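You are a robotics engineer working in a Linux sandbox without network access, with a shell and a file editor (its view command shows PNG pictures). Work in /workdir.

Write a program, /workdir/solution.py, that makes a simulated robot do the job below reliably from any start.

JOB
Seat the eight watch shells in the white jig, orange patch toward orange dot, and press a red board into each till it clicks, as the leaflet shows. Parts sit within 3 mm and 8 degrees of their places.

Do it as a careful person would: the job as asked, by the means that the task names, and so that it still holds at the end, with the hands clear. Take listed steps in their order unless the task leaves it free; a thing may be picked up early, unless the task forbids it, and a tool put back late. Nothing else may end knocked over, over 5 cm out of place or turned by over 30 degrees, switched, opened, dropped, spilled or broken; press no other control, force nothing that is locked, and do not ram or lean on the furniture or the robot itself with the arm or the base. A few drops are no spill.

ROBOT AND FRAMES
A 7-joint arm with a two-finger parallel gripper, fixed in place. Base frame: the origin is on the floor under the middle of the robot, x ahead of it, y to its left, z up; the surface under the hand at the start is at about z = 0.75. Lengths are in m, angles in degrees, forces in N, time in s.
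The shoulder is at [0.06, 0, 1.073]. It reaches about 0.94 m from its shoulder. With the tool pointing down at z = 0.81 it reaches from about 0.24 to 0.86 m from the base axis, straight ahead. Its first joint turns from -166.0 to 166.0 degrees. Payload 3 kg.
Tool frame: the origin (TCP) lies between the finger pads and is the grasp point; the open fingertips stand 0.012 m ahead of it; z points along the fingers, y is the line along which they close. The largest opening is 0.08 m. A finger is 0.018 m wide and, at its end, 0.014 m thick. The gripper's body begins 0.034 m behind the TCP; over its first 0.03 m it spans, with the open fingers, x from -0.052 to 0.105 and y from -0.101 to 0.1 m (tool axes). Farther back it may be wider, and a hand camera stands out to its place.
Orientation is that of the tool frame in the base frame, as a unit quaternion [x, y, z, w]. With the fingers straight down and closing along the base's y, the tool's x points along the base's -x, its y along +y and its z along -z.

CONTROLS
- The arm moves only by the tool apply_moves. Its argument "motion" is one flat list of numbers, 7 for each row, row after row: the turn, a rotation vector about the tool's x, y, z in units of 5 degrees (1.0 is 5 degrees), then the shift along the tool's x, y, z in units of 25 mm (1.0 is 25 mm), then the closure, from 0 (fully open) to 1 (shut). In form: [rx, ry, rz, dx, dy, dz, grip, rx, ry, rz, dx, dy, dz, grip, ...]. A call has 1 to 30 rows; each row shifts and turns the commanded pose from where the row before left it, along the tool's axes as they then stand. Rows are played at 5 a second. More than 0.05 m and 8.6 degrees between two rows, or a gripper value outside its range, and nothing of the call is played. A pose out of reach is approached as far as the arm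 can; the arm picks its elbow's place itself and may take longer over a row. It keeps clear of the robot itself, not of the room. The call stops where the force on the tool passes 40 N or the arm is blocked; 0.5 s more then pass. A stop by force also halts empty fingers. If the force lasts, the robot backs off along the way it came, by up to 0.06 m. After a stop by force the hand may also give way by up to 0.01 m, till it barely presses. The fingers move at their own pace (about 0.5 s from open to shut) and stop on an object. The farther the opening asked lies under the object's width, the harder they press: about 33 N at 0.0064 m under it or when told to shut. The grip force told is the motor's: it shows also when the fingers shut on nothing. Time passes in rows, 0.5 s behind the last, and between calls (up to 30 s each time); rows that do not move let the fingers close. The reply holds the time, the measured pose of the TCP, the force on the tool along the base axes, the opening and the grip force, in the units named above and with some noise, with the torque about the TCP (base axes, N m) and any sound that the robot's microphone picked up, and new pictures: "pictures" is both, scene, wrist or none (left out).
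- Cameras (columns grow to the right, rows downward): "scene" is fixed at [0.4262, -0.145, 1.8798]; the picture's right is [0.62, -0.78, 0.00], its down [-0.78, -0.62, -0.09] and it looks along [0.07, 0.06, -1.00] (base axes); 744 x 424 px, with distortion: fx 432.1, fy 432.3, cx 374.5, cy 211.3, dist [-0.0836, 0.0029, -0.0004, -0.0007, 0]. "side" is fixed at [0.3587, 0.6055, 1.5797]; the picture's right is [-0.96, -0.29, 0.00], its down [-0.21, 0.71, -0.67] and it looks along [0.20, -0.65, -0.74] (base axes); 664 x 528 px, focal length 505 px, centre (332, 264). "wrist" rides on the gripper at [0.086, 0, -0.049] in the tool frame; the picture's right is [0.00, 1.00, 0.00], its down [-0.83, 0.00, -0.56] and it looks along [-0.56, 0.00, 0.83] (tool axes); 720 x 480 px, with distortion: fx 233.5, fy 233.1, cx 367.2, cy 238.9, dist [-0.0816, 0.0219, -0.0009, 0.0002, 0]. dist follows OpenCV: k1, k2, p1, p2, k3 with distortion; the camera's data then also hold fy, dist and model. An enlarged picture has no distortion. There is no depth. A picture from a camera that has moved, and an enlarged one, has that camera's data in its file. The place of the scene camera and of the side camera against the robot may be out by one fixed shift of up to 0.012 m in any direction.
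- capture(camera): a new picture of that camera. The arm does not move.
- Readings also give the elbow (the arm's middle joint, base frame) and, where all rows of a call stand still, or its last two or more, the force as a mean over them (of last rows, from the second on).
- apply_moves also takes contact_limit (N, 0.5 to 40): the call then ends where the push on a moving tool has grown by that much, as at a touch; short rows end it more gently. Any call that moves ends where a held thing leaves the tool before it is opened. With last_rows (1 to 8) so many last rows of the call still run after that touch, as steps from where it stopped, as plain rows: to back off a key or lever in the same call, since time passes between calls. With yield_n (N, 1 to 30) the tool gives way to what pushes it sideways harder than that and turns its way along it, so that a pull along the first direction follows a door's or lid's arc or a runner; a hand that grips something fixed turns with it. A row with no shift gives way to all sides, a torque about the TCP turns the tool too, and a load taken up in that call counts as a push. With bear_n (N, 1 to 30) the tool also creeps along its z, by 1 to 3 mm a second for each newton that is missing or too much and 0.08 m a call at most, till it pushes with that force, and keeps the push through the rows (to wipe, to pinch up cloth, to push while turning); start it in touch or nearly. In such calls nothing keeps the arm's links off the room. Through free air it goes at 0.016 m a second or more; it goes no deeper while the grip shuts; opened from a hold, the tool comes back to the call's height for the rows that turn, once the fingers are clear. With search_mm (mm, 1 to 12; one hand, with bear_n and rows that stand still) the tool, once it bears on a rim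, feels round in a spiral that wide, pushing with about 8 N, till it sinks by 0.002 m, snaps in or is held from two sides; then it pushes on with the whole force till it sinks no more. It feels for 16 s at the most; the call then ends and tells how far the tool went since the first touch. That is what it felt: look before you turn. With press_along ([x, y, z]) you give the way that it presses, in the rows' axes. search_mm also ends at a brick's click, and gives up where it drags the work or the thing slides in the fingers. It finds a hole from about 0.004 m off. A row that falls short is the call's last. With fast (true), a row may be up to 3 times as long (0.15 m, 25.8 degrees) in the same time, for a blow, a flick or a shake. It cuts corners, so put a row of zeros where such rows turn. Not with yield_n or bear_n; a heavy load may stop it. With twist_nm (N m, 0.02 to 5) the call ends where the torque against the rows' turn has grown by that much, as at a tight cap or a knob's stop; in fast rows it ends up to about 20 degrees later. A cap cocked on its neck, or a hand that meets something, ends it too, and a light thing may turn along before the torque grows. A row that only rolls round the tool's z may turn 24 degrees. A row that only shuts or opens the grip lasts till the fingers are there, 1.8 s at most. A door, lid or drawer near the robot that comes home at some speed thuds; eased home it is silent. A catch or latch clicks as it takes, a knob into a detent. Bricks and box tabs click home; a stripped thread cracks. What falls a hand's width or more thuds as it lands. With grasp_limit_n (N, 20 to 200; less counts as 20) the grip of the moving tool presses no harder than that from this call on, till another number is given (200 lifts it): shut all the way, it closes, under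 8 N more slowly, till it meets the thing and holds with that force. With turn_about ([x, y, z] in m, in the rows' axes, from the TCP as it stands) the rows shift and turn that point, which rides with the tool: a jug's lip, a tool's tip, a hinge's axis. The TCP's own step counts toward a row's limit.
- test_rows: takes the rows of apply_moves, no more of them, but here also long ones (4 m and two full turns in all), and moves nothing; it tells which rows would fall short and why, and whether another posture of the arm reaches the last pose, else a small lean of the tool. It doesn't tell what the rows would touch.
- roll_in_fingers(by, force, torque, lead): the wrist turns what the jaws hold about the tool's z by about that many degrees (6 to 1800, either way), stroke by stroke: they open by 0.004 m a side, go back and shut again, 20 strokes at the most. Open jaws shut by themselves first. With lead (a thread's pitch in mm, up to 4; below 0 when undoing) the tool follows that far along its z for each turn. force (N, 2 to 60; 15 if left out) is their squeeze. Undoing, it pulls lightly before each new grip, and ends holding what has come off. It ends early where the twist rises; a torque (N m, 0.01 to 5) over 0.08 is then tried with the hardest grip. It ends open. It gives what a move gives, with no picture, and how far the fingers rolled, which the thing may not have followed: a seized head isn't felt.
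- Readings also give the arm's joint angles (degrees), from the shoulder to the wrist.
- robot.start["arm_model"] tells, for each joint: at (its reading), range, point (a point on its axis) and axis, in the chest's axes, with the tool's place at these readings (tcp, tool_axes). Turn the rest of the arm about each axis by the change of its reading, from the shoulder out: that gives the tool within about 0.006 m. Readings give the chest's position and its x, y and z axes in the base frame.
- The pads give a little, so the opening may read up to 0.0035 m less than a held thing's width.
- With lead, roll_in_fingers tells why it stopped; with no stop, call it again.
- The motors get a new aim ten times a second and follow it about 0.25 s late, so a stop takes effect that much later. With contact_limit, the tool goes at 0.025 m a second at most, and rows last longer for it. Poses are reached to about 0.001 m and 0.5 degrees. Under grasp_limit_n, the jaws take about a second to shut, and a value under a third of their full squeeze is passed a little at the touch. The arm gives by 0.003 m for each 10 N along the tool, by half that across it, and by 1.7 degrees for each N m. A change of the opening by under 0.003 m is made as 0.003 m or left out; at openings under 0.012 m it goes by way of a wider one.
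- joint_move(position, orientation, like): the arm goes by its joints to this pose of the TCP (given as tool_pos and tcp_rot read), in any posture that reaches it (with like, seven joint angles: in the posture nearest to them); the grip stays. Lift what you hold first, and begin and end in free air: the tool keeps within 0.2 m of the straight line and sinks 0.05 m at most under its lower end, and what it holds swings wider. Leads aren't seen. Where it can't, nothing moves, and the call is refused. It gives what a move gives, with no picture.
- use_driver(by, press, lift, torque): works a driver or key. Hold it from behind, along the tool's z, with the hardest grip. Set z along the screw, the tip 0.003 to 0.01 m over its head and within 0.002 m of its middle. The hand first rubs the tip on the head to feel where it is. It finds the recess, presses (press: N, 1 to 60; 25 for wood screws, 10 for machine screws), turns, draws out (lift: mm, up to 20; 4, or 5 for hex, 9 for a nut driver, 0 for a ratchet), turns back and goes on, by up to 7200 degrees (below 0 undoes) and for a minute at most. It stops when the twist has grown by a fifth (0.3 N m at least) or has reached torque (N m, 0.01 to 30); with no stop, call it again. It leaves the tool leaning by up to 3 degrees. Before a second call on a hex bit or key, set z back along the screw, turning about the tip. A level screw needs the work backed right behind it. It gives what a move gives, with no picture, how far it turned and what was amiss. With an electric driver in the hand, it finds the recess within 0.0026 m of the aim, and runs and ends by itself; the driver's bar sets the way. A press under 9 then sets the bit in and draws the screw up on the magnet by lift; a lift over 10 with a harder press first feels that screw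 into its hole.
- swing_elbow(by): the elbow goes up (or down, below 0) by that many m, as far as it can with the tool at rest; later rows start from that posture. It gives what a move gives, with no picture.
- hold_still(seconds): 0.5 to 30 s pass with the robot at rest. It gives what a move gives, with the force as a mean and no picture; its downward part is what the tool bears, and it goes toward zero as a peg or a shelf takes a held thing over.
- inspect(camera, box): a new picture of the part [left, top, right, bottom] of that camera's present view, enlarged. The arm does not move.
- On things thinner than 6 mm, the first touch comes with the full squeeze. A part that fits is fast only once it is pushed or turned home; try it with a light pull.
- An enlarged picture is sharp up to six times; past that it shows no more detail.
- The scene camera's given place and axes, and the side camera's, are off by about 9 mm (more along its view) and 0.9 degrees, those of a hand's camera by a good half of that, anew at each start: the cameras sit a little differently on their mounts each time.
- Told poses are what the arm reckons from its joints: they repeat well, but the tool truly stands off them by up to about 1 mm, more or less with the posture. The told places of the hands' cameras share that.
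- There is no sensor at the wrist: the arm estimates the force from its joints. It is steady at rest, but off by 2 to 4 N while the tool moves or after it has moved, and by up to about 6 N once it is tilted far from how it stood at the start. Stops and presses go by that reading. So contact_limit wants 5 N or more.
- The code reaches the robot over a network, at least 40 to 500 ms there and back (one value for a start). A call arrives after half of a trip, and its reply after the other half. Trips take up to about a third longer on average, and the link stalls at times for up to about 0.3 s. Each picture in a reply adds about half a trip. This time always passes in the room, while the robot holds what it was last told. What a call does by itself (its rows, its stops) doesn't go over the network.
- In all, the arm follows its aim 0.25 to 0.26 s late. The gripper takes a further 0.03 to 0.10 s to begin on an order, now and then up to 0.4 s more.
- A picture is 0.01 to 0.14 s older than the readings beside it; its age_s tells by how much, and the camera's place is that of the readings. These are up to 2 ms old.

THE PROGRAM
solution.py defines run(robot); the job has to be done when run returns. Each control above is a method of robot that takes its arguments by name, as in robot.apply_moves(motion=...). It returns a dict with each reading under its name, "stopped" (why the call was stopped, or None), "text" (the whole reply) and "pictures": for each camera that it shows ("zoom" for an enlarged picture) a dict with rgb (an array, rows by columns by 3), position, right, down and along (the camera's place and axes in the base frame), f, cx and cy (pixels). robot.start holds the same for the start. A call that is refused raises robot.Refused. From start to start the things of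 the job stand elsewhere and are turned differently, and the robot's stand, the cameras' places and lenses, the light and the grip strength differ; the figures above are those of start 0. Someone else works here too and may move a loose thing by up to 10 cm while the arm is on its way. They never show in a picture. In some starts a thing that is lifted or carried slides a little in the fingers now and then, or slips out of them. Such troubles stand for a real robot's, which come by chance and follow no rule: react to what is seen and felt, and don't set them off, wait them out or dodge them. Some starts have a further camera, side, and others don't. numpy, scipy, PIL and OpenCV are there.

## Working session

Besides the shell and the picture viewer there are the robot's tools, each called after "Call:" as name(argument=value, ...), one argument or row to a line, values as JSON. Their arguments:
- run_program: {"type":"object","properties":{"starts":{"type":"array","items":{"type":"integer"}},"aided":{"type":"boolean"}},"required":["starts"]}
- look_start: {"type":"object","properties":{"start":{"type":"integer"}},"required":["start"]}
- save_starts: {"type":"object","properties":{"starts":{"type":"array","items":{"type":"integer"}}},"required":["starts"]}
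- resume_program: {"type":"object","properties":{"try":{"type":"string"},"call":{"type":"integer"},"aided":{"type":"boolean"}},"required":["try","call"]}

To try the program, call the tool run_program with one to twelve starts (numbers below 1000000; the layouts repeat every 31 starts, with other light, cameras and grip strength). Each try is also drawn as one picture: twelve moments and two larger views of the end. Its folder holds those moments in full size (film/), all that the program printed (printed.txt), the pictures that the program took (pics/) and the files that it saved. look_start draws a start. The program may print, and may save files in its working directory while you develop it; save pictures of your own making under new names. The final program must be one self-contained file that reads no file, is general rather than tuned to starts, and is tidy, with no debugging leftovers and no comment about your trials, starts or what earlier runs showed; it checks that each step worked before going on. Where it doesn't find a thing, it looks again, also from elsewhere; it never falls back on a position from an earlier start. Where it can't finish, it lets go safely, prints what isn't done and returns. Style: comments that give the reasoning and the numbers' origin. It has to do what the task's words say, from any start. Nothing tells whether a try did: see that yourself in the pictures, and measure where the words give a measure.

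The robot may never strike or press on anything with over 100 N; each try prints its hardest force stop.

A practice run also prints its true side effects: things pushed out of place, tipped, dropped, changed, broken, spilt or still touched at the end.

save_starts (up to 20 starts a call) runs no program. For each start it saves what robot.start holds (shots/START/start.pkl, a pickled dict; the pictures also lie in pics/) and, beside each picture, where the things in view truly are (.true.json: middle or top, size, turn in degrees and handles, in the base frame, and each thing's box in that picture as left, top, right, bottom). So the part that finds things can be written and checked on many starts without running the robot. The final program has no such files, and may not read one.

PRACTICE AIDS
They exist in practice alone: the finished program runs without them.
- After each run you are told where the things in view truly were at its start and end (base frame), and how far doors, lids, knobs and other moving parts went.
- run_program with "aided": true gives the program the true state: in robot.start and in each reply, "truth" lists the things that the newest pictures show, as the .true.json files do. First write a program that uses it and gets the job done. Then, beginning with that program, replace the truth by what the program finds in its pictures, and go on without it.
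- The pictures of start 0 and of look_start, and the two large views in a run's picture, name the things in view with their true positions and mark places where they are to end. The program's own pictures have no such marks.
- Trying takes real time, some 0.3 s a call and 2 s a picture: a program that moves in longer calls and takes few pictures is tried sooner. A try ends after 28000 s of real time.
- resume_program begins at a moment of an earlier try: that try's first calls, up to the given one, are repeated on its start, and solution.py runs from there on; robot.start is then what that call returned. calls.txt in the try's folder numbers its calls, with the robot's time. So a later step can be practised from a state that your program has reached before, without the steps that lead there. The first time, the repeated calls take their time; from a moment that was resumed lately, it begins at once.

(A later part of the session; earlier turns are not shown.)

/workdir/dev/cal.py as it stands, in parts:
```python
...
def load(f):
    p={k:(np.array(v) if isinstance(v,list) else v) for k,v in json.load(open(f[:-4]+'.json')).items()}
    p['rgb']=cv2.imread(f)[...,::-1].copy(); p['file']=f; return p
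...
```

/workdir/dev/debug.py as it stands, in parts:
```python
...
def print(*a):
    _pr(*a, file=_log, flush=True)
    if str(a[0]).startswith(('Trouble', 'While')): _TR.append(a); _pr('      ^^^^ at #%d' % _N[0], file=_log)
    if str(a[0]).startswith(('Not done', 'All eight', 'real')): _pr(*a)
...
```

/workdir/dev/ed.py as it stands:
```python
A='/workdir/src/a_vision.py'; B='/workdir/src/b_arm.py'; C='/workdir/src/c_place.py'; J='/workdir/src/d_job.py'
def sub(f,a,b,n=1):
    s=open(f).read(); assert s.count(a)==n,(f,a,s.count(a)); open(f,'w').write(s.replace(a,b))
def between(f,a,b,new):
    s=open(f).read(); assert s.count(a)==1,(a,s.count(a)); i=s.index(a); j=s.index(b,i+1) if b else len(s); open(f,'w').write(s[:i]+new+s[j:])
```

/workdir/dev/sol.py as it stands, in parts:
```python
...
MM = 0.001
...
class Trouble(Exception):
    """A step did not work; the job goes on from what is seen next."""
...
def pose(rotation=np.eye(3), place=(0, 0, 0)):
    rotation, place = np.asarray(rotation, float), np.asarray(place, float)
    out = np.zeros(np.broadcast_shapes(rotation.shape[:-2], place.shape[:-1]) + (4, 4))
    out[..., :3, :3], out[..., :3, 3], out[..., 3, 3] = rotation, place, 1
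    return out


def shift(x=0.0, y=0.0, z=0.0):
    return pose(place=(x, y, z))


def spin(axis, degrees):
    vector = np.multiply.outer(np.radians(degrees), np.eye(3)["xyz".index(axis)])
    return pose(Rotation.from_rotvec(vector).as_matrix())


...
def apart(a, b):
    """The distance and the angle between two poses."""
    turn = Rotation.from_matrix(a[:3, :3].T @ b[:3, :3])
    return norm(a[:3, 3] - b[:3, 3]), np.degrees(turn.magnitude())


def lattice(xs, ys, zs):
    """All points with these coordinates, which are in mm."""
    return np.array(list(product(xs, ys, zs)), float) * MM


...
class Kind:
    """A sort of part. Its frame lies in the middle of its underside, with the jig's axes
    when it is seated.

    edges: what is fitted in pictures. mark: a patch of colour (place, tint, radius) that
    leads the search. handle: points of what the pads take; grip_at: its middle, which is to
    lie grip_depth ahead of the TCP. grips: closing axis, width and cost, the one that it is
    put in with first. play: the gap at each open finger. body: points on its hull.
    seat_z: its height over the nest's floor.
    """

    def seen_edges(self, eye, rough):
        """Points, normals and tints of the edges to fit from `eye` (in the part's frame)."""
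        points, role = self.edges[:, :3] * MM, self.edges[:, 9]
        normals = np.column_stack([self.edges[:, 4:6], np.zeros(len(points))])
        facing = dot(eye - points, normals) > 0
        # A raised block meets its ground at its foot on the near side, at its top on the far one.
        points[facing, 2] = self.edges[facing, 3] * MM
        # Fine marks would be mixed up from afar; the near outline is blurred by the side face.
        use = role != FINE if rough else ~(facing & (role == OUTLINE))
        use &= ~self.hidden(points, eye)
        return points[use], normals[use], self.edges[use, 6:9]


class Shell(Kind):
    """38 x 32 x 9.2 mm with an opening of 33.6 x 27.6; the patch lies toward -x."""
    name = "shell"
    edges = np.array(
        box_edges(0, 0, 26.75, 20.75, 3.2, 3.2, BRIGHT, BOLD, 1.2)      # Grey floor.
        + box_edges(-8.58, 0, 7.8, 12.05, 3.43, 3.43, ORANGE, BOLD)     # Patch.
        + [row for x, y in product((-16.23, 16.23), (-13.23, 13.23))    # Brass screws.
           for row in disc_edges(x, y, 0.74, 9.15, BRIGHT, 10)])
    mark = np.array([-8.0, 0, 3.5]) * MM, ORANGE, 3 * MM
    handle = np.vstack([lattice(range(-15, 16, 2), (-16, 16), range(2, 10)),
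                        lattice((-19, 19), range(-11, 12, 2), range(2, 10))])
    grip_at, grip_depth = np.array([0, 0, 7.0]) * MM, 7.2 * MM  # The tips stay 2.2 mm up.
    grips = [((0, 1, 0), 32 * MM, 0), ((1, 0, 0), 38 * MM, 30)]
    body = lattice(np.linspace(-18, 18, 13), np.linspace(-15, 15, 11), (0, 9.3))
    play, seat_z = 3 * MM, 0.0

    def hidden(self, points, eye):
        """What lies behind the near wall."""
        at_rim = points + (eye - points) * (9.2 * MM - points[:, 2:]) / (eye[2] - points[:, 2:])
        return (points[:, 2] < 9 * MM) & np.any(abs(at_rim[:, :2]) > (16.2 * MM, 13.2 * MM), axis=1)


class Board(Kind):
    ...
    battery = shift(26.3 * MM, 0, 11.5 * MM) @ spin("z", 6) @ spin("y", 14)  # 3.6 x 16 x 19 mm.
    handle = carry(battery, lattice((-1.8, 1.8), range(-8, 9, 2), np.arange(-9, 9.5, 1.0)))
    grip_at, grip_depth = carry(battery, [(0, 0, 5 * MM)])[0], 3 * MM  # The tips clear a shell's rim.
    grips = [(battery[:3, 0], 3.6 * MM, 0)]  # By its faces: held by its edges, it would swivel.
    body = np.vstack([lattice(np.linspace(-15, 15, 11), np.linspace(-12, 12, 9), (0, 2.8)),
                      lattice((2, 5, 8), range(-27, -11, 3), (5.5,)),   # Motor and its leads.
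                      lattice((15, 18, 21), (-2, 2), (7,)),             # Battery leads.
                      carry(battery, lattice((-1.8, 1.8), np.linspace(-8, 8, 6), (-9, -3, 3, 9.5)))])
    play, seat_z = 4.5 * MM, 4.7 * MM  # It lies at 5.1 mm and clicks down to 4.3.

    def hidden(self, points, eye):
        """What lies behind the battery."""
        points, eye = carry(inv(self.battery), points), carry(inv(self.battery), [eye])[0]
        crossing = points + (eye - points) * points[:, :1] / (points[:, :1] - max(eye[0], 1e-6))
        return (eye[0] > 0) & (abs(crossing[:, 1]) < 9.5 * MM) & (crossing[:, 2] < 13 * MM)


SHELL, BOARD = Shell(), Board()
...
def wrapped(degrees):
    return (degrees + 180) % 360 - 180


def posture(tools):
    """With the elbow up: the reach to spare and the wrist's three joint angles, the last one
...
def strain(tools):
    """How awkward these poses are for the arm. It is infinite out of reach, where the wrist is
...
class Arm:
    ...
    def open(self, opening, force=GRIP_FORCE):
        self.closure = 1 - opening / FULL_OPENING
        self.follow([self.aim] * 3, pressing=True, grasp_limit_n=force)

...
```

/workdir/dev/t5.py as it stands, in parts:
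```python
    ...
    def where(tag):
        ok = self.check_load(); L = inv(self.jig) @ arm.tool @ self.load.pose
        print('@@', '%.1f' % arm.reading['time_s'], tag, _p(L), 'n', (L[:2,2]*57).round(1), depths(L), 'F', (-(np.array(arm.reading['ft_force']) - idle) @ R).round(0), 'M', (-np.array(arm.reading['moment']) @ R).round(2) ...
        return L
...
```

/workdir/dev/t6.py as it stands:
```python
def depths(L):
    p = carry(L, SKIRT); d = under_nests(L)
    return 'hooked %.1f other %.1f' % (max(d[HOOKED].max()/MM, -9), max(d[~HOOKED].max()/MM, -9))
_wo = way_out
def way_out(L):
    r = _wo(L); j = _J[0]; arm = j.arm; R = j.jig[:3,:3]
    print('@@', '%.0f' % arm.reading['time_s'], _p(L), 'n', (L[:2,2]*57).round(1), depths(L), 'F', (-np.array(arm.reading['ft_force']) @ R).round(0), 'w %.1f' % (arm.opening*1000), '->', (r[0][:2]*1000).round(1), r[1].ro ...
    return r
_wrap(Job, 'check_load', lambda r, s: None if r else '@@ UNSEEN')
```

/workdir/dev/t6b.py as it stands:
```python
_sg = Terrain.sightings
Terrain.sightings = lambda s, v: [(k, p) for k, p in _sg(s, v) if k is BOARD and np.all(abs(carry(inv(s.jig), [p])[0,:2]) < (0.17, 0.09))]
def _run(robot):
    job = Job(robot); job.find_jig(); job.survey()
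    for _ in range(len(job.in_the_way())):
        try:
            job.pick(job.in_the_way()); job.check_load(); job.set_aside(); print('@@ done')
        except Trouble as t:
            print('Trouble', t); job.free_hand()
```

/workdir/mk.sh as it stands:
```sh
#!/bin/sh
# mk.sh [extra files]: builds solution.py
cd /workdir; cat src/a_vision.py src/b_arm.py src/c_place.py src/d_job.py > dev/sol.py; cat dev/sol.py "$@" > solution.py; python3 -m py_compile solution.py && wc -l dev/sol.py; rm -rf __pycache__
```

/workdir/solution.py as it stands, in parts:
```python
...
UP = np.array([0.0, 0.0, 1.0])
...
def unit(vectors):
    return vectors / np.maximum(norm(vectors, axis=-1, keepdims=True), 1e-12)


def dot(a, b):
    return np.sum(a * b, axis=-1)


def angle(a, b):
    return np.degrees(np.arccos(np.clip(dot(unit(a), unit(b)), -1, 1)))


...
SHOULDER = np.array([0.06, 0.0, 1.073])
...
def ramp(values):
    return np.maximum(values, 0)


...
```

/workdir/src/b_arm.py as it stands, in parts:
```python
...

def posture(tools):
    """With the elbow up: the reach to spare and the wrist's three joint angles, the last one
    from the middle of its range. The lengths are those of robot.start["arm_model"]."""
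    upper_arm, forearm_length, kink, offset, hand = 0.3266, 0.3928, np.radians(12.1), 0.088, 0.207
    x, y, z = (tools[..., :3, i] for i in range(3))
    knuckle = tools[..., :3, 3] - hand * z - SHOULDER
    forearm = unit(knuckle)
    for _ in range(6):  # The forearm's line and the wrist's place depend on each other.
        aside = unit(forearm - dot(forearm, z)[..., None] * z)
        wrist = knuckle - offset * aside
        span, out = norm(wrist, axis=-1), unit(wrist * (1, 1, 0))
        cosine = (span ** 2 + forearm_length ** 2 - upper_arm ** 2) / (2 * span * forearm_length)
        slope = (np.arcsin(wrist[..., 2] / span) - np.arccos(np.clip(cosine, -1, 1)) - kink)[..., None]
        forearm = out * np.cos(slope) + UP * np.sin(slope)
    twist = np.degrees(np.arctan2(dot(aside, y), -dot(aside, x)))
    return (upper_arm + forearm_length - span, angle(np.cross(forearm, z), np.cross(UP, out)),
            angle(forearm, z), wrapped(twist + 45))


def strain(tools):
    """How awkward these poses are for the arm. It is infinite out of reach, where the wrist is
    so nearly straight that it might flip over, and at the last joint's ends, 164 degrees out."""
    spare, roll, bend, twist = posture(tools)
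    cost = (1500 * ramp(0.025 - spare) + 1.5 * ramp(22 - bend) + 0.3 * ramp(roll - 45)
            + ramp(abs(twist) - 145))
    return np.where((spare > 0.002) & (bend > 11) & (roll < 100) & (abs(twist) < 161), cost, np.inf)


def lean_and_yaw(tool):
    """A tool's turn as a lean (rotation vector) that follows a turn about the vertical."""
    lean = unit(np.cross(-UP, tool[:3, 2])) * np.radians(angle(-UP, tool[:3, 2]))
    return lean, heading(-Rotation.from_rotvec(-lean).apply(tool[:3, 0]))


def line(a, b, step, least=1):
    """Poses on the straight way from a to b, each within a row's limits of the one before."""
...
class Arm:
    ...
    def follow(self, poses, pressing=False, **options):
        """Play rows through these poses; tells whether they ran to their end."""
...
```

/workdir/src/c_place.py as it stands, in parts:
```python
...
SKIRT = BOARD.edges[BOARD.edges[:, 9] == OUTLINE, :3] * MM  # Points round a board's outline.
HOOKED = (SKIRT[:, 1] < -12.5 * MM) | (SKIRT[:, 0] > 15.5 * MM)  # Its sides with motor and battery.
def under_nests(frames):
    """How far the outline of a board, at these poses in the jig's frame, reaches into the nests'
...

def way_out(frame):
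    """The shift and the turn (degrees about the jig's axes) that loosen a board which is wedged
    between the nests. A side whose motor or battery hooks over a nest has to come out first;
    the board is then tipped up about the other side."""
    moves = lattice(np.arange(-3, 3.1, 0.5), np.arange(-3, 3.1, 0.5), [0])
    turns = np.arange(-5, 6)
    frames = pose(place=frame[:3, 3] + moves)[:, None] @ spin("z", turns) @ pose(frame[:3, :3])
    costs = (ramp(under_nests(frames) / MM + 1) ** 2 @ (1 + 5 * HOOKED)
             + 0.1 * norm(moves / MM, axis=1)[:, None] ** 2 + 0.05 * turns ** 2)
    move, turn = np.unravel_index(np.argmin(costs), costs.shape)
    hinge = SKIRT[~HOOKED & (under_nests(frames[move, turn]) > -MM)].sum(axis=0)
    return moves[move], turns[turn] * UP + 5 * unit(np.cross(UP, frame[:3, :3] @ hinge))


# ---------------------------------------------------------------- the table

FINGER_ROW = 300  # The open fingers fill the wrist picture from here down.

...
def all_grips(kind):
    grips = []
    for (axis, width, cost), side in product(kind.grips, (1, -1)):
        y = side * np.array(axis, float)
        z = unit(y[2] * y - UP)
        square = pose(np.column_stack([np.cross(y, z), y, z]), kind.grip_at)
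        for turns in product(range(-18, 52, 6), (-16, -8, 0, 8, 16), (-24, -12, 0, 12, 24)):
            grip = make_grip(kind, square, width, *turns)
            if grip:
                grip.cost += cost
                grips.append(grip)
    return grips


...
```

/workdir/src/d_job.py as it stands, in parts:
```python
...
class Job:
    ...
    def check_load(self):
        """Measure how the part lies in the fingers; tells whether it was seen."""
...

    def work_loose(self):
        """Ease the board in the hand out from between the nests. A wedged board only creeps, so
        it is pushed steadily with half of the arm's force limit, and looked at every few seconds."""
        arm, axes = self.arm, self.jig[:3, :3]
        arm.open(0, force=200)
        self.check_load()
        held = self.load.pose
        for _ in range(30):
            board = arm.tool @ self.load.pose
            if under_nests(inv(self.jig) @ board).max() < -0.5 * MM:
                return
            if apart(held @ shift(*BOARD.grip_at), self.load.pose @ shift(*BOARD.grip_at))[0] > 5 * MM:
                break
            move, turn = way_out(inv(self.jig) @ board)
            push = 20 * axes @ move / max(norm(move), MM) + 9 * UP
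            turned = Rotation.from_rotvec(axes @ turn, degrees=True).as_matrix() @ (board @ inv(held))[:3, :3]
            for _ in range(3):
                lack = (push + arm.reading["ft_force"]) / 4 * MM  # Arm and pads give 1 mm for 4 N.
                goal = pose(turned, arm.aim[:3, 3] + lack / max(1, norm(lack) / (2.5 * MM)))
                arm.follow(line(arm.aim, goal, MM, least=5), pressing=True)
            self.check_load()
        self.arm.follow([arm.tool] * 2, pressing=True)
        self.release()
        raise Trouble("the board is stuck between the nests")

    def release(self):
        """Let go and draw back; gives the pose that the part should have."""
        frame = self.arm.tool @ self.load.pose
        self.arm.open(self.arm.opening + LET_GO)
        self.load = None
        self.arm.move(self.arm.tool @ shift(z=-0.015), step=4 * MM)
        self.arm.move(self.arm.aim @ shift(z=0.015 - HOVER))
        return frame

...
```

```bash
cd /workdir && for s in 2 3 8 12; do echo "== $s"; grep -E "@@|stopped=|Trouble" runs/016_start$s/log.txt | cut -c1-170 | sed 's/^@@ //; s/.*check_load @@//'; done
```

```text
== 2
76 [70.9 19.9  0.5] yaw -113.0 tilt 3.8 n [ 3.8 -0.6] hooked 1.7 other 4.6 F [ 2.  3. -2.] w 2.5 -> [-0.5 -3. ] [-1.  5.  5.]
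82 [69.2 20.9 -0.1] yaw -110.9 tilt 3.4 n [ 3.2 -1.2] hooked 2.9 other 2.8 F [ -2. -18.   7.] w 2.5 -> [ 1. -3.] [-1.  5.  5.]
87 [68.9 20.9 -0.1] yaw -108.2 tilt 3.4 n [ 3.3 -0.7] hooked 3.1 other 2.1 F [  3. -20.   9.] w 2.5 -> [ 1.5 -3. ] [-1.  5.  5.]
92 [68.9 20.7  0.1] yaw -105.2 tilt 3.4 n [ 3.4 -0.1] hooked 2.6 other 1.9 F [  7. -16.   9.] w 2.5 -> [ 1.5 -3. ] [-2.  5.  5.]
98 [68.9 20.7  0.1] yaw -102.3 tilt 3.5 n [3.5 0.2] hooked 2.5 other 1.5 F [  7. -18.   8.] w 2.5 -> [ 1.5 -3. ] [-1.  5.  5.]
103 [68.8 20.5  0.1] yaw -99.7 tilt 3.5 n [3.4 0.7] hooked 2.3 other 1.0 F [  8. -16.   9.] w 2.5 -> [ 2. -3.] [-2.  5.  5.]
108 [68.9 19.8  0.7] yaw -96.9 tilt 3.9 n [2.7 2.7] hooked 2.0 other 0.8 F [  9. -17.   7.] w 2.5 -> [ 2. -3.] [-2.  5.  5.]
114 [69.  19.4  0.8] yaw -93.6 tilt 4.1 n [2.2 3.4] hooked 1.7 other 0.3 F [  8. -18.   9.] w 2.5 -> [ 2. -3.] [-2.  5.  2.]
119 [68.6 18.1  0.6] yaw -92.2 tilt 4.4 n [2.6 3.6] hooked 2.0 other 0.7 F [ 10. -15.   7.] w 2.5 -> [ 2.5 -3. ] [-2.  5.  1.]
124 [68.6 16.6  0.7] yaw -91.8 tilt 4.5 n [2.2 4. ] hooked 1.9 other 0.8 F [ 12. -13.   9.] w 2.5 -> [ 2.5 -3. ] [-3.  4.  1.]
130 [69.6 14.8 -0.2] yaw -90.2 tilt 1.4 n [-0.3  1.4] hooked 1.1 other 0.4 F [ 11. -12.  11.] w 2.8 -> [ 1.5 -3. ] [-3.  4. -2.]
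135 [69.7 12.1  0.7] yaw -91.6 tilt 3.5 n [-3.1  1.6] hooked 0.8 other 0.5 F [ 10. -14.  10.] w 2.5 -> [ 1. -3.] [-3.  4. -3.]
140 [69.3  9.6  0.7] yaw -92.7 tilt 3.4 n [-2.8  1.8] hooked 1.0 other 0.3 F [  8. -17.   8.] w 2.5 -> [ 1. -3.] [-4.  4. -5.]
146 [68.7  6.8  0.4] yaw -94.5 tilt 3.0 n [-2.5  1.6] hooked 1.2 other 0.1 F [  7. -16.   9.] w 2.5 -> [ 1.5 -3. ] [-4.  4. -2.]
151 [69.   4.1  0.4] yaw -94.7 tilt 3.1 n [-2.3  2. ] hooked 0.6 other -0.3 F [  8. -14.   8.] w 2.5 -> [ 1.5 -2. ] [-1.  5. -1.]
done
== 3
78 [69.4 62.3  0.6] yaw -171.4 tilt 5.6 n [ 2.9 -4.8] hooked 2.8 other 1.6 F [-1. -2. -0.] w 2.9 -> [3. 3.] [4. 3. 5.]
83 [69.3 63.1  0.6] yaw -174.6 tilt 5.5 n [ 3.  -4.6] hooked 3.2 other 2.4 F [ 7. 22. -0.] w 5.1 -> [3. 3.] [4. 3. 5.]
Trouble the board is stuck between the nests
done
== 8
84 [140.2  24.   -0.3] yaw 96.5 tilt 1.5 n [-1.5  0.1] hooked 1.6 other 2.1 F [-1. -2.  0.] w 2.7 -> [2.5 0. ] [-3. -4. -2.]
89 [141.2  22.8   0.4] yaw 94.0 tilt 4.0 n [-4.   0.4] hooked -0.1 other 0.4 F [ 9. -0.  3.] w 2.9 -> [1. 0.] [-3. -4. -1.]
done
142 [ 67.3 -32.3   0.5] yaw 86.3 tilt 5.5 n [-5.4 -0. ] hooked 0.5 other 4.0 F [-3. -3. -0.] w 2.7 -> [1.5 3. ] [-0. -5.  3.]
 UNSEEN
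147 [ 70.8 -31.4   1.3] yaw 89.3 tilt 10.3 n [-10.2   0.4] hooked -1.1 other -0.1 F [ 5. 10.  1.] w 2.7 -> [1. 0.] [0. 0. 1.]
152 [ 67.8 -32.   -1.3] yaw 91.5 tilt 8.5 n [-8.4  0.9] hooked 1.3 other 3.2 F [14.  0.  9.] w 2.7 -> [1. 3.] [ 0. -5. -2.]
 UNSEEN
158 [ 68.3 -30.9  -0.3] yaw 90.6 tilt 11.7 n [-11.3   2.2] hooked 0.1 other 2.3 F [11. 14.  7.] w 2.7 -> [1. 3.] [ 0. -5. -1.]
163 [ 69.2 -27.8   1. ] yaw 87.4 tilt 7.7 n [-7.7 -0.1] hooked 0.1 other 1.9 F [ 8. 20.  6.] w 2.9 -> [0. 3.] [ 0. -5.  2.]
168 [ 68.6 -27.2   0.5] yaw 86.2 tilt 5.5 n [-5.5 -0.3] hooked -0.1 other 2.7 F [ 1. 20.  7.] w 2.7 -> [0.5 3. ] [ 1. -5.  3.]
173 [ 68.3 -27.3   0.3] yaw 86.1 tilt 5.5 n [-5.5 -0.1] hooked -0.4 other 3.0 F [ 2. 18.  8.] w 2.9 -> [0.5 3. ] [ 1. -5.  4.]
178 [ 68.7 -27.2   0.5] yaw 86.2 tilt 5.6 n [-5.5 -0.3] hooked -0.0 other 2.7 F [ 4. 21.  9.] w 2.9 -> [0.5 3. ] [ 1. -5.  3.]
184 [ 68.2 -27.3   0.1] yaw 85.8 tilt 5.5 n [-5.5 -0. ] hooked -0.4 other 3.1 F [ 3. 20.  9.] w 2.9 -> [0.5 3. ] [ 1. -5.  4.]
189 [ 68.8 -27.    0.6] yaw 86.2 tilt 5.7 n [-5.6 -0.1] hooked 0.0 other 2.5 F [ 3. 21.  9.] w 2.9 -> [0. 3.] [ 1. -5.  4.]
194 [ 68.7 -27.5   0.4] yaw 86.7 tilt 5.7 n [-5.6 -0. ] hooked -0.1 other 2.5 F [-0. 20.  9.] w 2.9 -> [0. 3.] [ 1. -5.  3.]
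199 [ 68.7 -27.6   0.4] yaw 86.7 tilt 5.5 n [-5.5 -0.1] hooked -0.1 other 2.5 F [-0. 20.  9.] w 2.9 -> [0. 3.] [ 1. -5.  3.]
204 [ 68.8 -27.6   0.5] yaw 86.6 tilt 5.4 n [-5.4 -0.2] hooked 0.0 other 2.5 F [-0. 20.  9.] w 2.9 -> [0. 3.] [ 1. -5.  3.]
210 [ 68.7 -27.3   0.5] yaw 86.7 tilt 5.6 n [-5.6 -0.2] hooked -0.1 other 2.5 F [-1. 19.  9.] w 2.7 -> [0. 3.] [ 1. -5.  3.]
215 [ 68.7 -27.3   0.5] yaw 86.7 tilt 5.7 n [-5.6 -0.1] hooked -0.1 other 2.5 F [-1. 19.  9.] w 2.7 -> [0. 3.] [ 1. -5.  3.]
220 [ 68.7 -27.3   0.4] yaw 86.6 tilt 5.6 n [-5.6 -0.2] hooked -0.1 other 2.6 F [-1. 19.  9.] w 2.7 -> [0. 3.] [ 1. -5.  4.]
225 [ 68.8 -27.7   0.4] yaw 87.0 tilt 5.8 n [-5.7 -0.1] hooked -0.1 other 2.3 F [-0. 20.  9.] w 2.9 -> [0. 3.] [ 0. -5.  3.]
230 [ 68.7 -27.8   0.3] yaw 87.0 tilt 5.6 n [-5.6 -0.1] hooked -0.1 other 2.4 F [-1. 20.  9.] w 2.9 -> [0. 3.] [ 0. -5.  3.]
235 [ 68.8 -27.8   0.4] yaw 87.0 tilt 5.7 n [-5.7 -0.1] hooked -0.0 other 2.4 F [-1. 20.  9.] w 2.9 -> [0. 3.] [ 0. -5.  3.]
241 [ 69.  -27.6   0.5] yaw 86.9 tilt 5.7 n [-5.6 -0.2] hooked 0.1 other 2.2 F [-1. 20.  9.] w 2.9 -> [0. 3.] [ 1. -5.  2.]
246 [ 68.5 -27.2   0.4] yaw 86.4 tilt 5.7 n [-5.7 -0.2] hooked -0.2 other 2.7 F [-1. 20.  8.] w 2.7 -> [0.5 3. ] [ 1. -5.  3.]
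251 [ 68.4 -27.4   0.4] yaw 86.2 tilt 5.6 n [-5.5  0.1] hooked -0.3 other 2.9 F [ 3. 20. 10.] w 2.9 -> [0.5 3. ] [ 1. -5.  3.]
256 [ 68.7 -27.1   0.7] yaw 85.9 tilt 5.6 n [-5.5 -0.3] hooked 0.0 other 2.7 F [ 3. 17. 10.] w 2.9 -> [0. 3.] [ 1. -5.  4.]
262 [ 68.6 -27.4   0.6] yaw 86.5 tilt 5.7 n [-5.7 -0.4] hooked -0.1 other 2.6 F [-0. 19. 10.] w 2.9 -> [0.5 3. ] [ 1. -5.  2.]
267 [ 68.6 -27.3   0.3] yaw 86.0 tilt 5.7 n [-5.6  0.2] hooked -0.1 other 2.8 F [ 3. 21.  8.] w 2.7 -> [0.5 3. ] [ 1. -5.  3.]
272 [ 68.6 -27.    0.7] yaw 85.6 tilt 5.6 n [-5.6 -0.2] hooked 0.0 other 2.8 F [ 3. 21.  8.] w 2.9 -> [0.5 3. ] [ 1. -5.  3.]
277 [ 68.6 -27.    0.6] yaw 85.6 tilt 5.4 n [-5.4 -0.2] hooked 0.0 other 2.8 F [ 3. 21.  8.] w 2.9 -> [0.5 3. ] [ 1. -5.  3.]
282 [ 68.6 -27.    0.6] yaw 85.8 tilt 5.5 n [-5.5 -0.2] hooked -0.0 other 2.8 F [ 3. 18.  9.] w 2.9 -> [0.5 3. ] [ 1. -5.  3.]
288 [ 68.5 -27.1   0.5] yaw 85.8 tilt 5.6 n [-5.5 -0. ] hooked -0.1 other 2.9 F [ 3. 21.  8.] w 2.9 -> [0.5 3. ] [ 1. -5.  3.]
293 [ 68.7 -27.    0.7] yaw 85.7 tilt 5.6 n [-5.6 -0.2] hooked -0.0 other 2.7 F [ 3. 21.  8.] w 2.9 -> [0.5 3. ] [ 1. -5.  3.]
Trouble the board is stuck between the nests
== 12
Trouble the way leads out of reach
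```

```bash
cd /workdir && tail -12 runs/016_start12/log.txt | cut -c1-250; tail -7 runs/016_start12/readings.txt; grep -A8 "^32 " runs/015_start12/readings.txt; ls runs/016_start12; tail -4 runs/016_start12/calls.txt
```

```text
      3 dots mean [ 0.28 -0.05] sd [0.06 0.04]
      5 dots mean [-0.05  0.21] sd [0.08 0.07]
      7 dots mean [-0.07 -0.09] sd [0.05 0.04]
      4 dots mean [ 0.12 -0.2 ] sd [0.07 0.04]
  60.5 #29    look_at board near [ 0.587 -0.119  0.772]: [ 594.8 -116.4  761.5] yaw -168.7 tilt 3.7 share 0.73
  60.5 #29    survey SURVEY blue ['[534.3 257.9 749.7] yaw 178.4 tilt 0.0', '[ 649.7 -376.3  749.7] yaw 180.0 tilt 0.0'] leaflet [[0.814, 0.166, 0.75], [0.814, -0.264, 0.75]] parts Counter({'board': 1})
  71.3 #33    look_again board: [ 594.2 -116.2  761.6] yaw -168.8 tilt 3.0 share 0.72 | vs guess [ 0.6 -0.4  0. ] yaw -0.1 tilt 0.7
Trouble the way leads out of reach
      ^^^^ at #35
While freeing the hand: the way leads out of reach.
      ^^^^ at #36
real 39 cpu 3 troubles 2
30 apply_moves 3 [0.5878, -0.1184, 0.8917] [0.0, 1.0, -0.002, 0.001] [0.8, -0.3, -1.2] 0.017 0.1 [-4.0, 14.5, -8.5, 129.3, 3.2, 36.3, -14.9] None
31 apply_moves 30 [0.552, -0.1135, 0.8391] [0.78, -0.602, 0.17, -0.022] [0.4, -1.5, -0.6] 0.017 0.0 [-7.5, 17.0, -11.6, 143.3, -48.4, 1.1, -74.5] None
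32 apply_moves 1 [0.552, -0.1135, 0.8391] [0.78, -0.602, 0.17, -0.022] [0.4, -1.4, -0.6] 0.017 0.1 [-7.5, 17.0, -11.6, 143.3, -48.3, 1.1, -74.4] None
33 inspect 0 None None None None None None None
34 apply_moves 3 [0.552, -0.1135, 0.8391] [0.78, -0.602, 0.17, -0.022] [0.4, -1.4, -0.7] 0.017 0.1 [-7.5, 17.0, -11.6, 143.3, -48.3, 1.1, -74.4] None
35 apply_moves 30 [0.4312, -0.1256, 0.839] [0.838, 0.533, 0.107, 0.048] [0.0, -0.8, -1.5] 0.017 0.0 [-118.0, 51.3, 77.9, 155.3, -89.5, 38.1, -209.2] None
36 apply_moves 4 [0.4314, -0.125, 0.8408] [0.838, 0.533, 0.108, 0.046] [-0.7, -1.6, -1.3] 0.017 0.1 [-118.4, 51.8, 78.5, 155.4, -89.2, 38.7, -209.4] None
32 apply_moves 2 [0.5505, -0.1137, 0.837] [0.78, -0.601, 0.17, -0.026] [1.4, 0.3, -0.9] 0.017 0.0 [-7.2, 17.4, -12.3, 143.4, -49.5, 0.0, -73.6] None
33 inspect 0 None None None None None None None
34 apply_moves 3 [0.5505, -0.1137, 0.837] [0.78, -0.601, 0.17, -0.026] [1.4, 0.2, -1.0] 0.017 0.0 [-7.2, 17.4, -12.3, 143.4, -49.5, 0.0, -73.6] None
35 apply_moves 4 [0.5605, -0.1186, 0.8045] [0.777, -0.604, 0.175, -0.021] [-0.5, -0.9, -2.8] 0.017 0.0 [0.6, 25.1, -20.7, 139.2, -53.4, -4.7, -67.1] None
36 apply_moves 11 [0.5664, -0.122, 0.7861] [0.777, -0.604, 0.176, -0.022] [0.8, -0.5, -1.3] 0.017 0.0 [2.3, 29.5, -22.6, 136.8, -53.4, -7.1, -65.9] None
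37 apply_moves 3 [0.5659, -0.1224, 0.7859] [0.778, -0.603, 0.175, -0.021] [-4.3, 1.0, -1.6] 0.0029 18.6 [2.3, 29.5, -22.6, 136.9, -53.4, -7.0, -65.9] None
38 inspect 0 None None None None None None None
39 apply_moves 3 [0.5659, -0.1223, 0.7859] [0.777, -0.605, 0.175, -0.02] [-4.1, 0.5, -1.7] 0.0027 29.0 [2.3, 29.4, -22.6, 136.9, -53.3, -6.9, -65.9] None
40 apply_moves 3 [0.566, -0.1223, 0.7859] [0.777, -0.605, 0.173, -0.018] [-13.5, -0.5, 1.2] 0.0027 29.1 [1.4, 29.2, -21.6, 136.8, -53.2, -6.2, -66.1] None
calls.txt
film
film.png
log.txt
map1.png
pics
printed.txt
readings.txt
solution.py
survey1.pkl
33 71.5 s inspect
34 73.1 s apply_moves
35 79.4 s apply_moves
36 80.2 s apply_moves
```

```bash
cd /workdir && cat > dev/po.py <<'EOF'
import sys,re,glob,ast; sys.path.insert(0,'/workdir/dev')
from sol import *
np.set_printoptions(suppress=True,linewidth=200,precision=1)
def rd(f):
    out=[]
    for l in open(f):
        b=re.findall(r'\[[^\]]*\]',l)
        if len(b)>=4:
            p,q,F,j=[ast.literal_eval(x) for x in b[:4]]
            out.append((int(l.split()[0]),pose(Rotation.from_quat(q).as_matrix(),p),np.array(j),np.array(F)))
    return out
if __name__=='__main__':
    for n,T,j,F in rd('runs/016_start12/readings.txt')[-7:]+rd('runs/015_start12/readings.txt')[20:24]:
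        print(n,j,np.array(posture(T))*[1000,1,1,1],'j7+45',round(j[6]+45), strain(T))
    A=[(T,j) for f in glob.glob('runs/01[1-6]_*/readings.txt') for n,T,j,F in rd(f)]
    T=np.array([a for a,b in A]); J=np.array([b for a,b in A]); P=np.array(posture(T)).T
    m=abs(J[:,2])<20
    for name,e in (('bend',P[:,2]-J[:,5]),('twist',wrapped(P[:,3]-J[:,6]-45)),('roll',P[:,1]-abs(J[:,4]))):
        print(name,np.percentile(e[m],[0,1,10,50,90,99,100]))
    print(np.percentile(J,[0,1,50,99,100],axis=0))
EOF
python3 dev/po.py; python3 - <<'EOF'
import pickle,glob
s=pickle.load(open(glob.glob('/workdir/shots/*/start.pkl')[0],'rb'))
for j in s['arm_model']['joints'] if 'joints' in s['arm_model'] else s['arm_model']: print(j)
EOF
```

```text
28 [ -4.   14.5  -8.5 129.3   3.2  36.3 -14.9] [266.4   0.3  36.2  32.7] j7+45 30 0.0
30 [ -4.   14.5  -8.5 129.3   3.2  36.3 -14.9] [266.4   0.3  36.2  32.7] j7+45 30 0.0
31 [ -7.5  17.  -11.6 143.3 -48.4   1.1 -74.5] [246.5  14.8  13.3  39.9] j7+45 -30 12.98206818690597
32 [ -7.5  17.  -11.6 143.3 -48.3   1.1 -74.4] [246.5  14.8  13.3  39.9] j7+45 -29 12.98206818690597
34 [ -7.5  17.  -11.6 143.3 -48.3   1.1 -74.4] [246.5  14.8  13.3  39.9] j7+45 -29 12.98206818690597
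35 [-118.    51.3   77.9  155.3  -89.5   38.1 -209.2] [364.1  21.2  10.4  51. ] j7+45 -164 inf
36 [-118.4   51.8   78.5  155.4  -89.2   38.7 -209.4] [372.4  23.3  10.1  56.9] j7+45 -164 inf
35 [  0.6  25.1 -20.7 139.2 -53.4  -4.7 -67.1] [209.3  20.   13.9  65.6] j7+45 -22 12.149706539968719
36 [  2.3  29.5 -22.6 136.8 -53.4  -7.1 -65.9] [195.5  21.6  13.5  72.7] j7+45 -21 12.77624136977542
37 [  2.3  29.5 -22.6 136.9 -53.4  -7.  -65.9] [195.8  21.4  13.5  71.9] j7+45 -21 12.677174368043715
39 [  2.3  29.4 -22.6 136.9 -53.3  -6.9 -65.9] [196.4  22.   13.6  71. ] j7+45 -21 12.665515501888699
bend [-4.5 -3.5 -2.  -0.1  2.7 20.2 22.5]
twist [-177.4  -27.1   -6.4   -0.5   10.3  123.   146. ]
roll [-64.6 -58.6 -12.2  -3.3  13.5  19.1  19.5]
[[-118.4  -18.9  -36.7   69.7  -89.5   -9.3 -209.4]
 [ -50.5   -9.6  -28.3   81.9  -62.9   -7.9 -152.2]
 [  -1.5   33.8   -0.6  114.   -17.5   39.6  -57. ]
 [  60.7   51.1   33.6  143.3   30.4   72.    89.6]
 [  73.7   51.8   78.5  157.2   38.2   74.2   92.1]]
at
range
point
axis
slides
tcp
tool_axes
```

```bash
cd /workdir && python3 - <<'EOF'
import pickle,glob,numpy as np
s=pickle.load(open(glob.glob('/workdir/shots/*/start.pkl')[0],'rb'))
for k,v in s['arm_model'].items(): print(k,v)
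EOF
grep -l test_rows runs/*/calls.txt; grep -h -m3 -i "would\|fall short" runs/00[1-4]*/printed.txt | cut -c1-600 | head
```

```text
at [-0.53, -15.91, -1.28, 146.84, -0.47, 49.09, -1.45]
range [[-164.0, 164.0], [-99.0, 99.0], [-164.0, 164.0], [6.0, 174.0], [-164.0, 164.0], [-33.0, 179.0], [-209.0, 119.0]]
point [[0.06, 0.0, 0.0], [0.06, 0.0, 0.0], [-0.0266, 0.0008, 0.3039], [0.0527, -0.0018, 0.3265], [0.3967, -0.0112, 0.1372], [0.3967, -0.0112, 0.1372], [0.4846, -0.0134, 0.0302]]
axis [[0.0, 0.0, 1.0], [0.0092, 1.0, 0.0], [-0.2741, 0.0025, 0.9617], [0.0307, 0.9995, 0.0061], [0.7552, -0.0192, -0.6552], [0.0254, 0.9997, 0.0], [-0.0003, 0.0, -1.0]]
slides [False, False, False, False, False, False, False]
tcp [0.4846, -0.0134, -0.0698]
tool_axes [[-1.0, 0.0001, 0.0003], [0.0001, 1.0, 0.0], [-0.0003, 0.0, -1.0]]
runs/005_start1/calls.txt
```

```bash
cd /workdir && grep -n -B2 -A6 "test_rows" runs/005_start1/solution.py | head -40; head -c 1800 runs/005_start1/printed.txt; cat > /tmp/p2.py <<'EOF'
import sys; sys.path.insert(0,'/workdir/dev')
from po import *
def posture2(tools, lam, n=4):
    upper_arm, forearm_length, kink, offset, hand = 0.3266, 0.3928, np.radians(12.1), 0.088, 0.207
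    x, y, z = (tools[..., :3, i] for i in range(3))
    knuckle = tools[..., :3, 3] - hand * z - SHOULDER
    aside = straight = unit(np.cross(z, np.cross(UP, knuckle)))
    for _ in range(n):
        wrist = knuckle - offset * aside
        span, out = norm(wrist, axis=-1), unit(wrist * (1, 1, 0))
        cosine = (span ** 2 + forearm_length ** 2 - upper_arm ** 2) / (2 * span * forearm_length)
        slope = (np.arcsin(wrist[..., 2] / span) - np.arccos(np.clip(cosine, -1, 1)) - kink)[..., None]
        forearm = out * np.cos(slope) + UP * np.sin(slope)
        aside = unit(forearm - dot(forearm, z)[..., None] * z + ramp(lam - dot(forearm, straight))[..., None] * straight)
    twist = np.degrees(np.arctan2(dot(aside, y), -dot(aside, x)))
    return (upper_arm + forearm_length - span, angle(aside, straight), 90 - angle(forearm, straight), wrapped(twist + 45))
A=[(T,j,f,n) for f in glob.glob('/workdir/runs/0*_*/readings.txt') for n,T,j,F in rd(f) if len(j)==7]
T=np.array([a[0] for a in A]); J=np.array([a[1] for a in A]); m=abs(J[:,2])<45
print(len(A))
for lam in (0.2,0.3,0.4,0.6,1,5):
    P=np.array(posture2(T,lam)).T
    print(lam,'twist',np.percentile(wrapped(P[:,3]-J[:,6]-45)[m],[0,1,10,50,90,99,100]),'bend',np.percentile((P[:,2]-J[:,5])[m],[0,1,50,99,100]))
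P=np.array(posture2(T,0.3)).T; e=wrapped(P[:,3]-J[:,6]-45); seen=set()
for i in np.argsort(-abs(e))[:600]:
    if A[i][2] not in seen: seen.add(A[i][2]); print(A[i][2][14:26],A[i][3],J[i],P[i],round(e[i]))
EOF
python3 /tmp/p2.py
```

```text
90-    for b in ([220,100,380,220],[300,200,460,320]):
91-        keep('leaf', a, robot.inspect(camera='wrist', box=b))
92:    print(robot.test_rows(motion=[0,0,0,-20,0,0,0]))
93-    look(a, 'tilt', [0.506,-0.103,0.762], 20, 0, 0.08, 0.1, 0.035)
94-    look(a, 'tilt', [0.529,-0.344,0.765], -40, 0, 0.1, 0.1, 0.035)
95-    look(a, 'tilt', [0.636,-0.15,0.76], 0, 0, 0.1, 0.1, 0.035)
96-    look(a, 'tilt', [0.743,-0.387,0.76], 0, 0, 0.1, 0.1, 0.035)
97-    B = np.array([0.472,-0.222,0.75]) + rz(15) @ [0.0195,0.0075,0.022]
98-    R = down_rot(15+4)
go [0.5692 0.415  0.8082] err [0.6 0.  0.2] [ 0.22 -0.04  0.05] t 2.2 [33.5, 50.8, 2.6, 78.7, 12.6, 71.7, 29.2]
  settled [-0.2 -0.3 -0.2]
go [0.5316 0.4688 0.8082] err [0.2 0.3 0.1] [ 0.21 -0.08 -0.2 ] t 6.3 [42.9, 54.7, 6.7, 71.3, -15.0, 78.2, -16.0]
  settled [0.4 0.4 0.2]
go [0.5249 0.4095 0.82  ] err [-0.4 -0.9  0.4] [-0.11  0.02 -0.04] t 11.1 [16.4, 36.5, 25.6, 110.6, -24.6, 38.4, -99.8]
  settled [-0.4 -0.7  0.6]
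go [0.5065 0.4021 0.82  ] err [-0.3 -0.1 -0.7] [-0.29 -0.19  0.1 ] t 15.8 [31.9, 31.3, 9.9, 115.8, -8.6, 33.5, -19.3]
  settled [-0.   0.2 -0.8]
go [0.4801 0.4034 0.81  ] err [-0.4 -0.2  0.6] [ 0.04 -0.23  0.08] t 19.3 [42.8, 29.6, 1.0, 120.0, -1.1, 30.2, 24.7]
  settled [-0.4  0.   0.4]
go [0.4991 0.4205 0.82  ] err [ 0.7  0.1 -0.4] [0.36 0.04 0.07] t 22.8 [50.7, 32.1, -7.0, 113.8, 6.5, 34.8, 62.5]
  settled [ 0.7  0.  -0.2]
go [0.5  0.1  0.95] err [-1.2  0.7 -0.2] [0.11 0.11 0.  ] t 27.5 [29.7, -6.0, -16.9, 145.2, -2.7, 40.6, 14.9]
time_s: 30.4
tool_pos: [0.4989, 0.1007, 0.9498]
tcp_rot: [0.0, 1.0, 0.0, -0.001]
ft_force: [-1.4, 0.5, 0.1]
mean force: [-1.41, 0.48, 0.1]
moment: [-0.07, -0.21, -0.18]
gripper_width: 0.0238
gripper_force: 0.0
joint angles: [29.7, -6.0, -16.9, 145.2, -2.7, 40.6, 14.9]
elbow: [0.1111, 0.0019, 1.396]
joints allow a turn about the tool's z of: [100.0, -260.0]
chest position: [0.0, 0.0001, 1.0732]
chest axes: [[1.0, 0.0, 0.0], [0.0, 1.0, 0.0], [0.0, 0.0, 1.0]]
time_s: 32.7
tool_pos: [0.4983, 0.0997, 0.95]
tcp_rot: [0.0, 1.0, 0.0, -0.001]
ft_force: [-1.7, 0.8, -0.1]
mean force: [-1.73, 0.8, -0.06]
moment: [-0.03, -0.33, -0.09]
gripper_width: 0.0
gripper_force: 19.2
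joint angles: [29.6, -6.1, -17.0, 145.4, -2.8, 40.6, 14.9]
elbow: [0.1111, 0.0008, 1.396]
joints allow a turn about the tool's z of: [100.0, -260.0]
chest position: [01245
0.2 twist [-58.8 -52.8 -25.6  -1.3   9.   12.7  18.3] bend [-9.1 -6.4 -0.5  1.1  1.6]
0.3 twist [-58.  -47.9 -31.1  -2.5   9.   12.7  18.3] bend [-9.1 -6.4 -0.8  0.7  1.2]
0.4 twist [-57.6 -49.2 -33.7  -3.3   8.9  12.7  18.3] bend [-9.1 -6.9 -1.2  0.7  1.2]
0.6 twist [-57.1 -51.6 -32.6  -5.6   7.4  12.7  18.3] bend [-9.1 -7.9 -1.5  0.7  1.2]
1 twist [-56.6 -53.6 -35.5  -6.8   5.4  13.4  18.2] bend [-9.5 -8.6 -1.6  0.2  1. ]
5 twist [-56.8 -54.9 -43.4  -8.5   5.8  15.1  22. ] bend [-10.5  -9.5  -1.7   0.2   0.7]
016_start12/ 36 [-118.4   51.8   78.5  155.4  -89.2   38.7 -209.4] [  0.4  18.3   1.7 120.2] -75
013_start12/ 59 [-23.1  29.9  -1.6 133.  -65.1  -5.3 -83. ] [  0.3   2.   -8.7 -96. ] -58
015_start12/ 132 [-48.3  30.1  26.4 138.9 -31.6   3.3 -84.8] [  0.3  24.5   2.8 -85.3] -46
015_start2/r 138 [-36.3  39.6  29.7 122.3 -31.8  11.4 -68.3] [  0.2  25.4  10.1 -68.3] -45
014_start12/ 64 [ -0.6  29.6 -20.7 135.9 -57.8  -7.4 -63.7] [  0.3  16.2  -8.7 -56.5] -38
013_start14/ 88 [-15.5  47.2 -36.7  98.5  30.   60.9  63.5] [  0.1   0.3  55.7 126.8] 18
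014_start3/r 77 [ 73.7  37.2 -30.4 112.8  20.2  51.4  70. ] [  0.2   1.9  49.1 130.6] 16
016_start3/r 6 [13.2 40.1 31.5 99.  -2.2 47.5 -5.5] [ 0.1 13.6 48.7 24. ] -15
013_start3/r 6 [13.4 40.1 31.4 98.7 -2.3 48.  -5.9] [ 0.1 13.2 49.1 23.9] -15
014_start8/r 41 [ 17.9  50.  -30.4  83.5  18.8  65.8  61.8] [  0.1   2.5  63.8 120.5] 14
013_start8/r 79 [ 24.1  39.6 -28.8 100.1  20.6  60.5  75.1] [  0.1   0.   57.9 132.8] 13
013_start2/r 36 [ 23.9  26.4 -26.5 113.7  16.9  43.4  77.2] [  0.2   0.1  41.8 133.3] 11
016_start2/r 64 [ -8.5  32.7   4.9 123.6 -28.9  13.2 -68.8] [  0.2  12.2  11.3 -34.6] -11
016_start8/r 65 [ 19.   38.8 -23.4  99.1  17.   60.8  77.2] [  0.1   0.2  59.  132.4] 10
014_start2/r 76 [ 12.1  34.3 -12.2 120.8 -29.4  16.9 -38.9] [ 0.2 35.4 16.7 15.1] 9
015_start8/r 11 [-12.9  24.4  18.9 115.  -11.4  42.3 -66.9] [  0.2   0.   41.6 -29.4] -8
```

```bash
cd /workdir/dev && python3 - <<'EOF'
from ed import *
between(B,"def posture(tools):","def lean_and_yaw",'''def posture(tools):
    """With the elbow up: the reach to spare and about the wrist's three joint angles, the last
    one from the middle of its range. The lengths are those of robot.start["arm_model"]."""
    upper_arm, forearm_length, kink, offset, hand = 0.3266, 0.3928, np.radians(12.1), 0.088, 0.207
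    x, y, z = (tools[..., :3, i] for i in range(3))
    knuckle = tools[..., :3, 3] - hand * z - SHOULDER
    aside = ahead = unit(np.cross(z, np.cross(UP, knuckle)))
    for _ in range(4):  # The forearm's line and the wrist's place depend on each other.
        wrist = knuckle - offset * aside
        span, out = norm(wrist, axis=-1), unit(wrist * (1, 1, 0))
        cosine = (span ** 2 + forearm_length ** 2 - upper_arm ** 2) / (2 * span * forearm_length)
        slope = (np.arcsin(wrist[..., 2] / span) - np.arccos(np.clip(cosine, -1, 1)) - kink)[..., None]
        forearm = out * np.cos(slope) + UP * np.sin(slope)
        # A nearly straight wrist could roll any way; it is taken to stay as it usually is.
        aside = unit(forearm - dot(forearm, z)[..., None] * z
                     + ramp(0.3 - dot(forearm, ahead))[..., None] * ahead)
    twist = np.degrees(np.arctan2(dot(aside, y), -dot(aside, x)))
    return (upper_arm + forearm_length - span, angle(aside, ahead), 90 - angle(forearm, ahead),
            wrapped(twist + 45))


def strain(tools):
    """How awkward these poses are for the arm. It is infinite out of reach and near the joints'
    ends: a bend of -33 degrees and a twist of 164, which is less certain with a straight wrist."""
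    spare, roll, bend, twist = posture(tools)
    twist = abs(twist) + 1.5 * ramp(20 - bend)
    cost = 1500 * ramp(0.025 - spare) + ramp(22 - bend) + 0.3 * ramp(roll - 45) + 2 * ramp(twist - 140)
    return np.where((spare > 0.002) & (bend > -20) & (roll < 100) & (twist < 161), cost, np.inf)


''')
between(C,"def way_out(frame):","\n\n# ---------------------------------------------------------------- the table",'''def way_out(frame):
    """The shift and the turn that loosen a board which is wedged between the nests, and the axis
    to tip it about, if any. A side whose motor or battery hooks over a nest has to come out
    first; the board can then be tipped up about the other side."""
    moves = lattice(np.arange(-4, 4.1, 0.5), np.arange(-4, 4.1, 0.5), [0])
    turns = np.arange(-4, 5)
    frames = pose(place=frame[:3, 3] + moves)[:, None] @ spin("z", turns) @ pose(frame[:3, :3])
    depths = ramp(under_nests(frames) / MM + 2)
    costs = (6 * depths[..., HOOKED].max(axis=-1) ** 2 + depths[..., ~HOOKED].max(axis=-1) ** 2
             + 0.1 * norm(moves / MM, axis=1)[:, None] ** 2 + 0.05 * turns ** 2)
    move, turn = np.unravel_index(np.argmin(costs), costs.shape)
    hinge = SKIRT[~HOOKED & (depths[move, turn] > 2)].sum(axis=0)
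    ready = under_nests(frame)[HOOKED].max() < 1.5 * MM
    return moves[move], turns[turn], ready * unit(np.cross(UP, frame[:3, :3] @ hinge))
''')
between(J,"    def work_loose(self):","    def release(self):",'''    def work_loose(self):
        """Ease the board in the hand out from between the nests. A wedged board only creeps, so
        it is pushed steadily with what the pads can hold, and looked at every few seconds."""
        arm, axes = self.arm, self.jig[:3, :3]
        arm.open(0, force=200)
        self.check_load()
        held, handle, tipped = self.load.pose, shift(*BOARD.grip_at), np.zeros(3)
        force = min(0.55 * arm.reading["gripper_force"], 22)
        for _ in range(30):
            board = arm.tool @ self.load.pose
            if under_nests(inv(self.jig) @ board).max() < -0.5 * MM:
                return
            if apart(held @ handle, self.load.pose @ handle)[0] > 5 * MM or norm(tipped) > 28:
                break
            move, turn, hinge = way_out(inv(self.jig) @ board)
            push = force * (axes @ move / max(norm(move), MM) + 0.6 * UP)
            tipped += 5 * hinge
            turned = Rotation.from_rotvec(axes @ tipped + turn * UP, degrees=True).as_matrix()
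            for _ in range(3):
                lack = (push + arm.reading["ft_force"]) / 4 * MM  # Arm and pads give 1 mm for 4 N.
                goal = pose(turned @ (board @ inv(held))[:3, :3],
                            arm.aim[:3, 3] + lack / max(1, norm(lack) / (2.5 * MM)))
                arm.follow(line(arm.aim, goal, MM, least=5), pressing=True)
            self.check_load()
        self.arm.follow([arm.tool] * 2, pressing=True)
        self.release()
        raise Trouble("the board is stuck between the nests")

''')
sub(C,"""                grip.cost += cost
""","""                grip.cost += cost + kind.side_cost * (square[1, 0] > 0)
""")
sub(A,"play, seat_z = 3 * MM, 0.0","play, side_cost, seat_z = 3 * MM, 0, 0.0")
sub(A,"play, seat_z = 4.5 * MM, 4.7 * MM","play, side_cost, seat_z = 4.5 * MM, 30, 4.7 * MM")
sub(A,"""    put in with first. play: the gap at each open finger. body: points on its hull.
    seat_z: its height over the nest's floor.""","""    put in with first. play: the gap at each open finger. side_cost: for the camera on its +y
    side, which the last joint can't bring to a board's seat. body: points on its hull.
    seat_z: its height over the nest's floor.""")
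EOF
cd .. && sed -i "s/(r\[0\]\[:2\]\*1000).round(1), r\[1\].round(0))/(r[0][:2]*1000).round(1), r[1], r[2][:2].round(1))/" dev/t6.py && ./mk.sh dev/debug.py dev/t6.py dev/t6b.py
```

```text
1412 dev/sol.py
```

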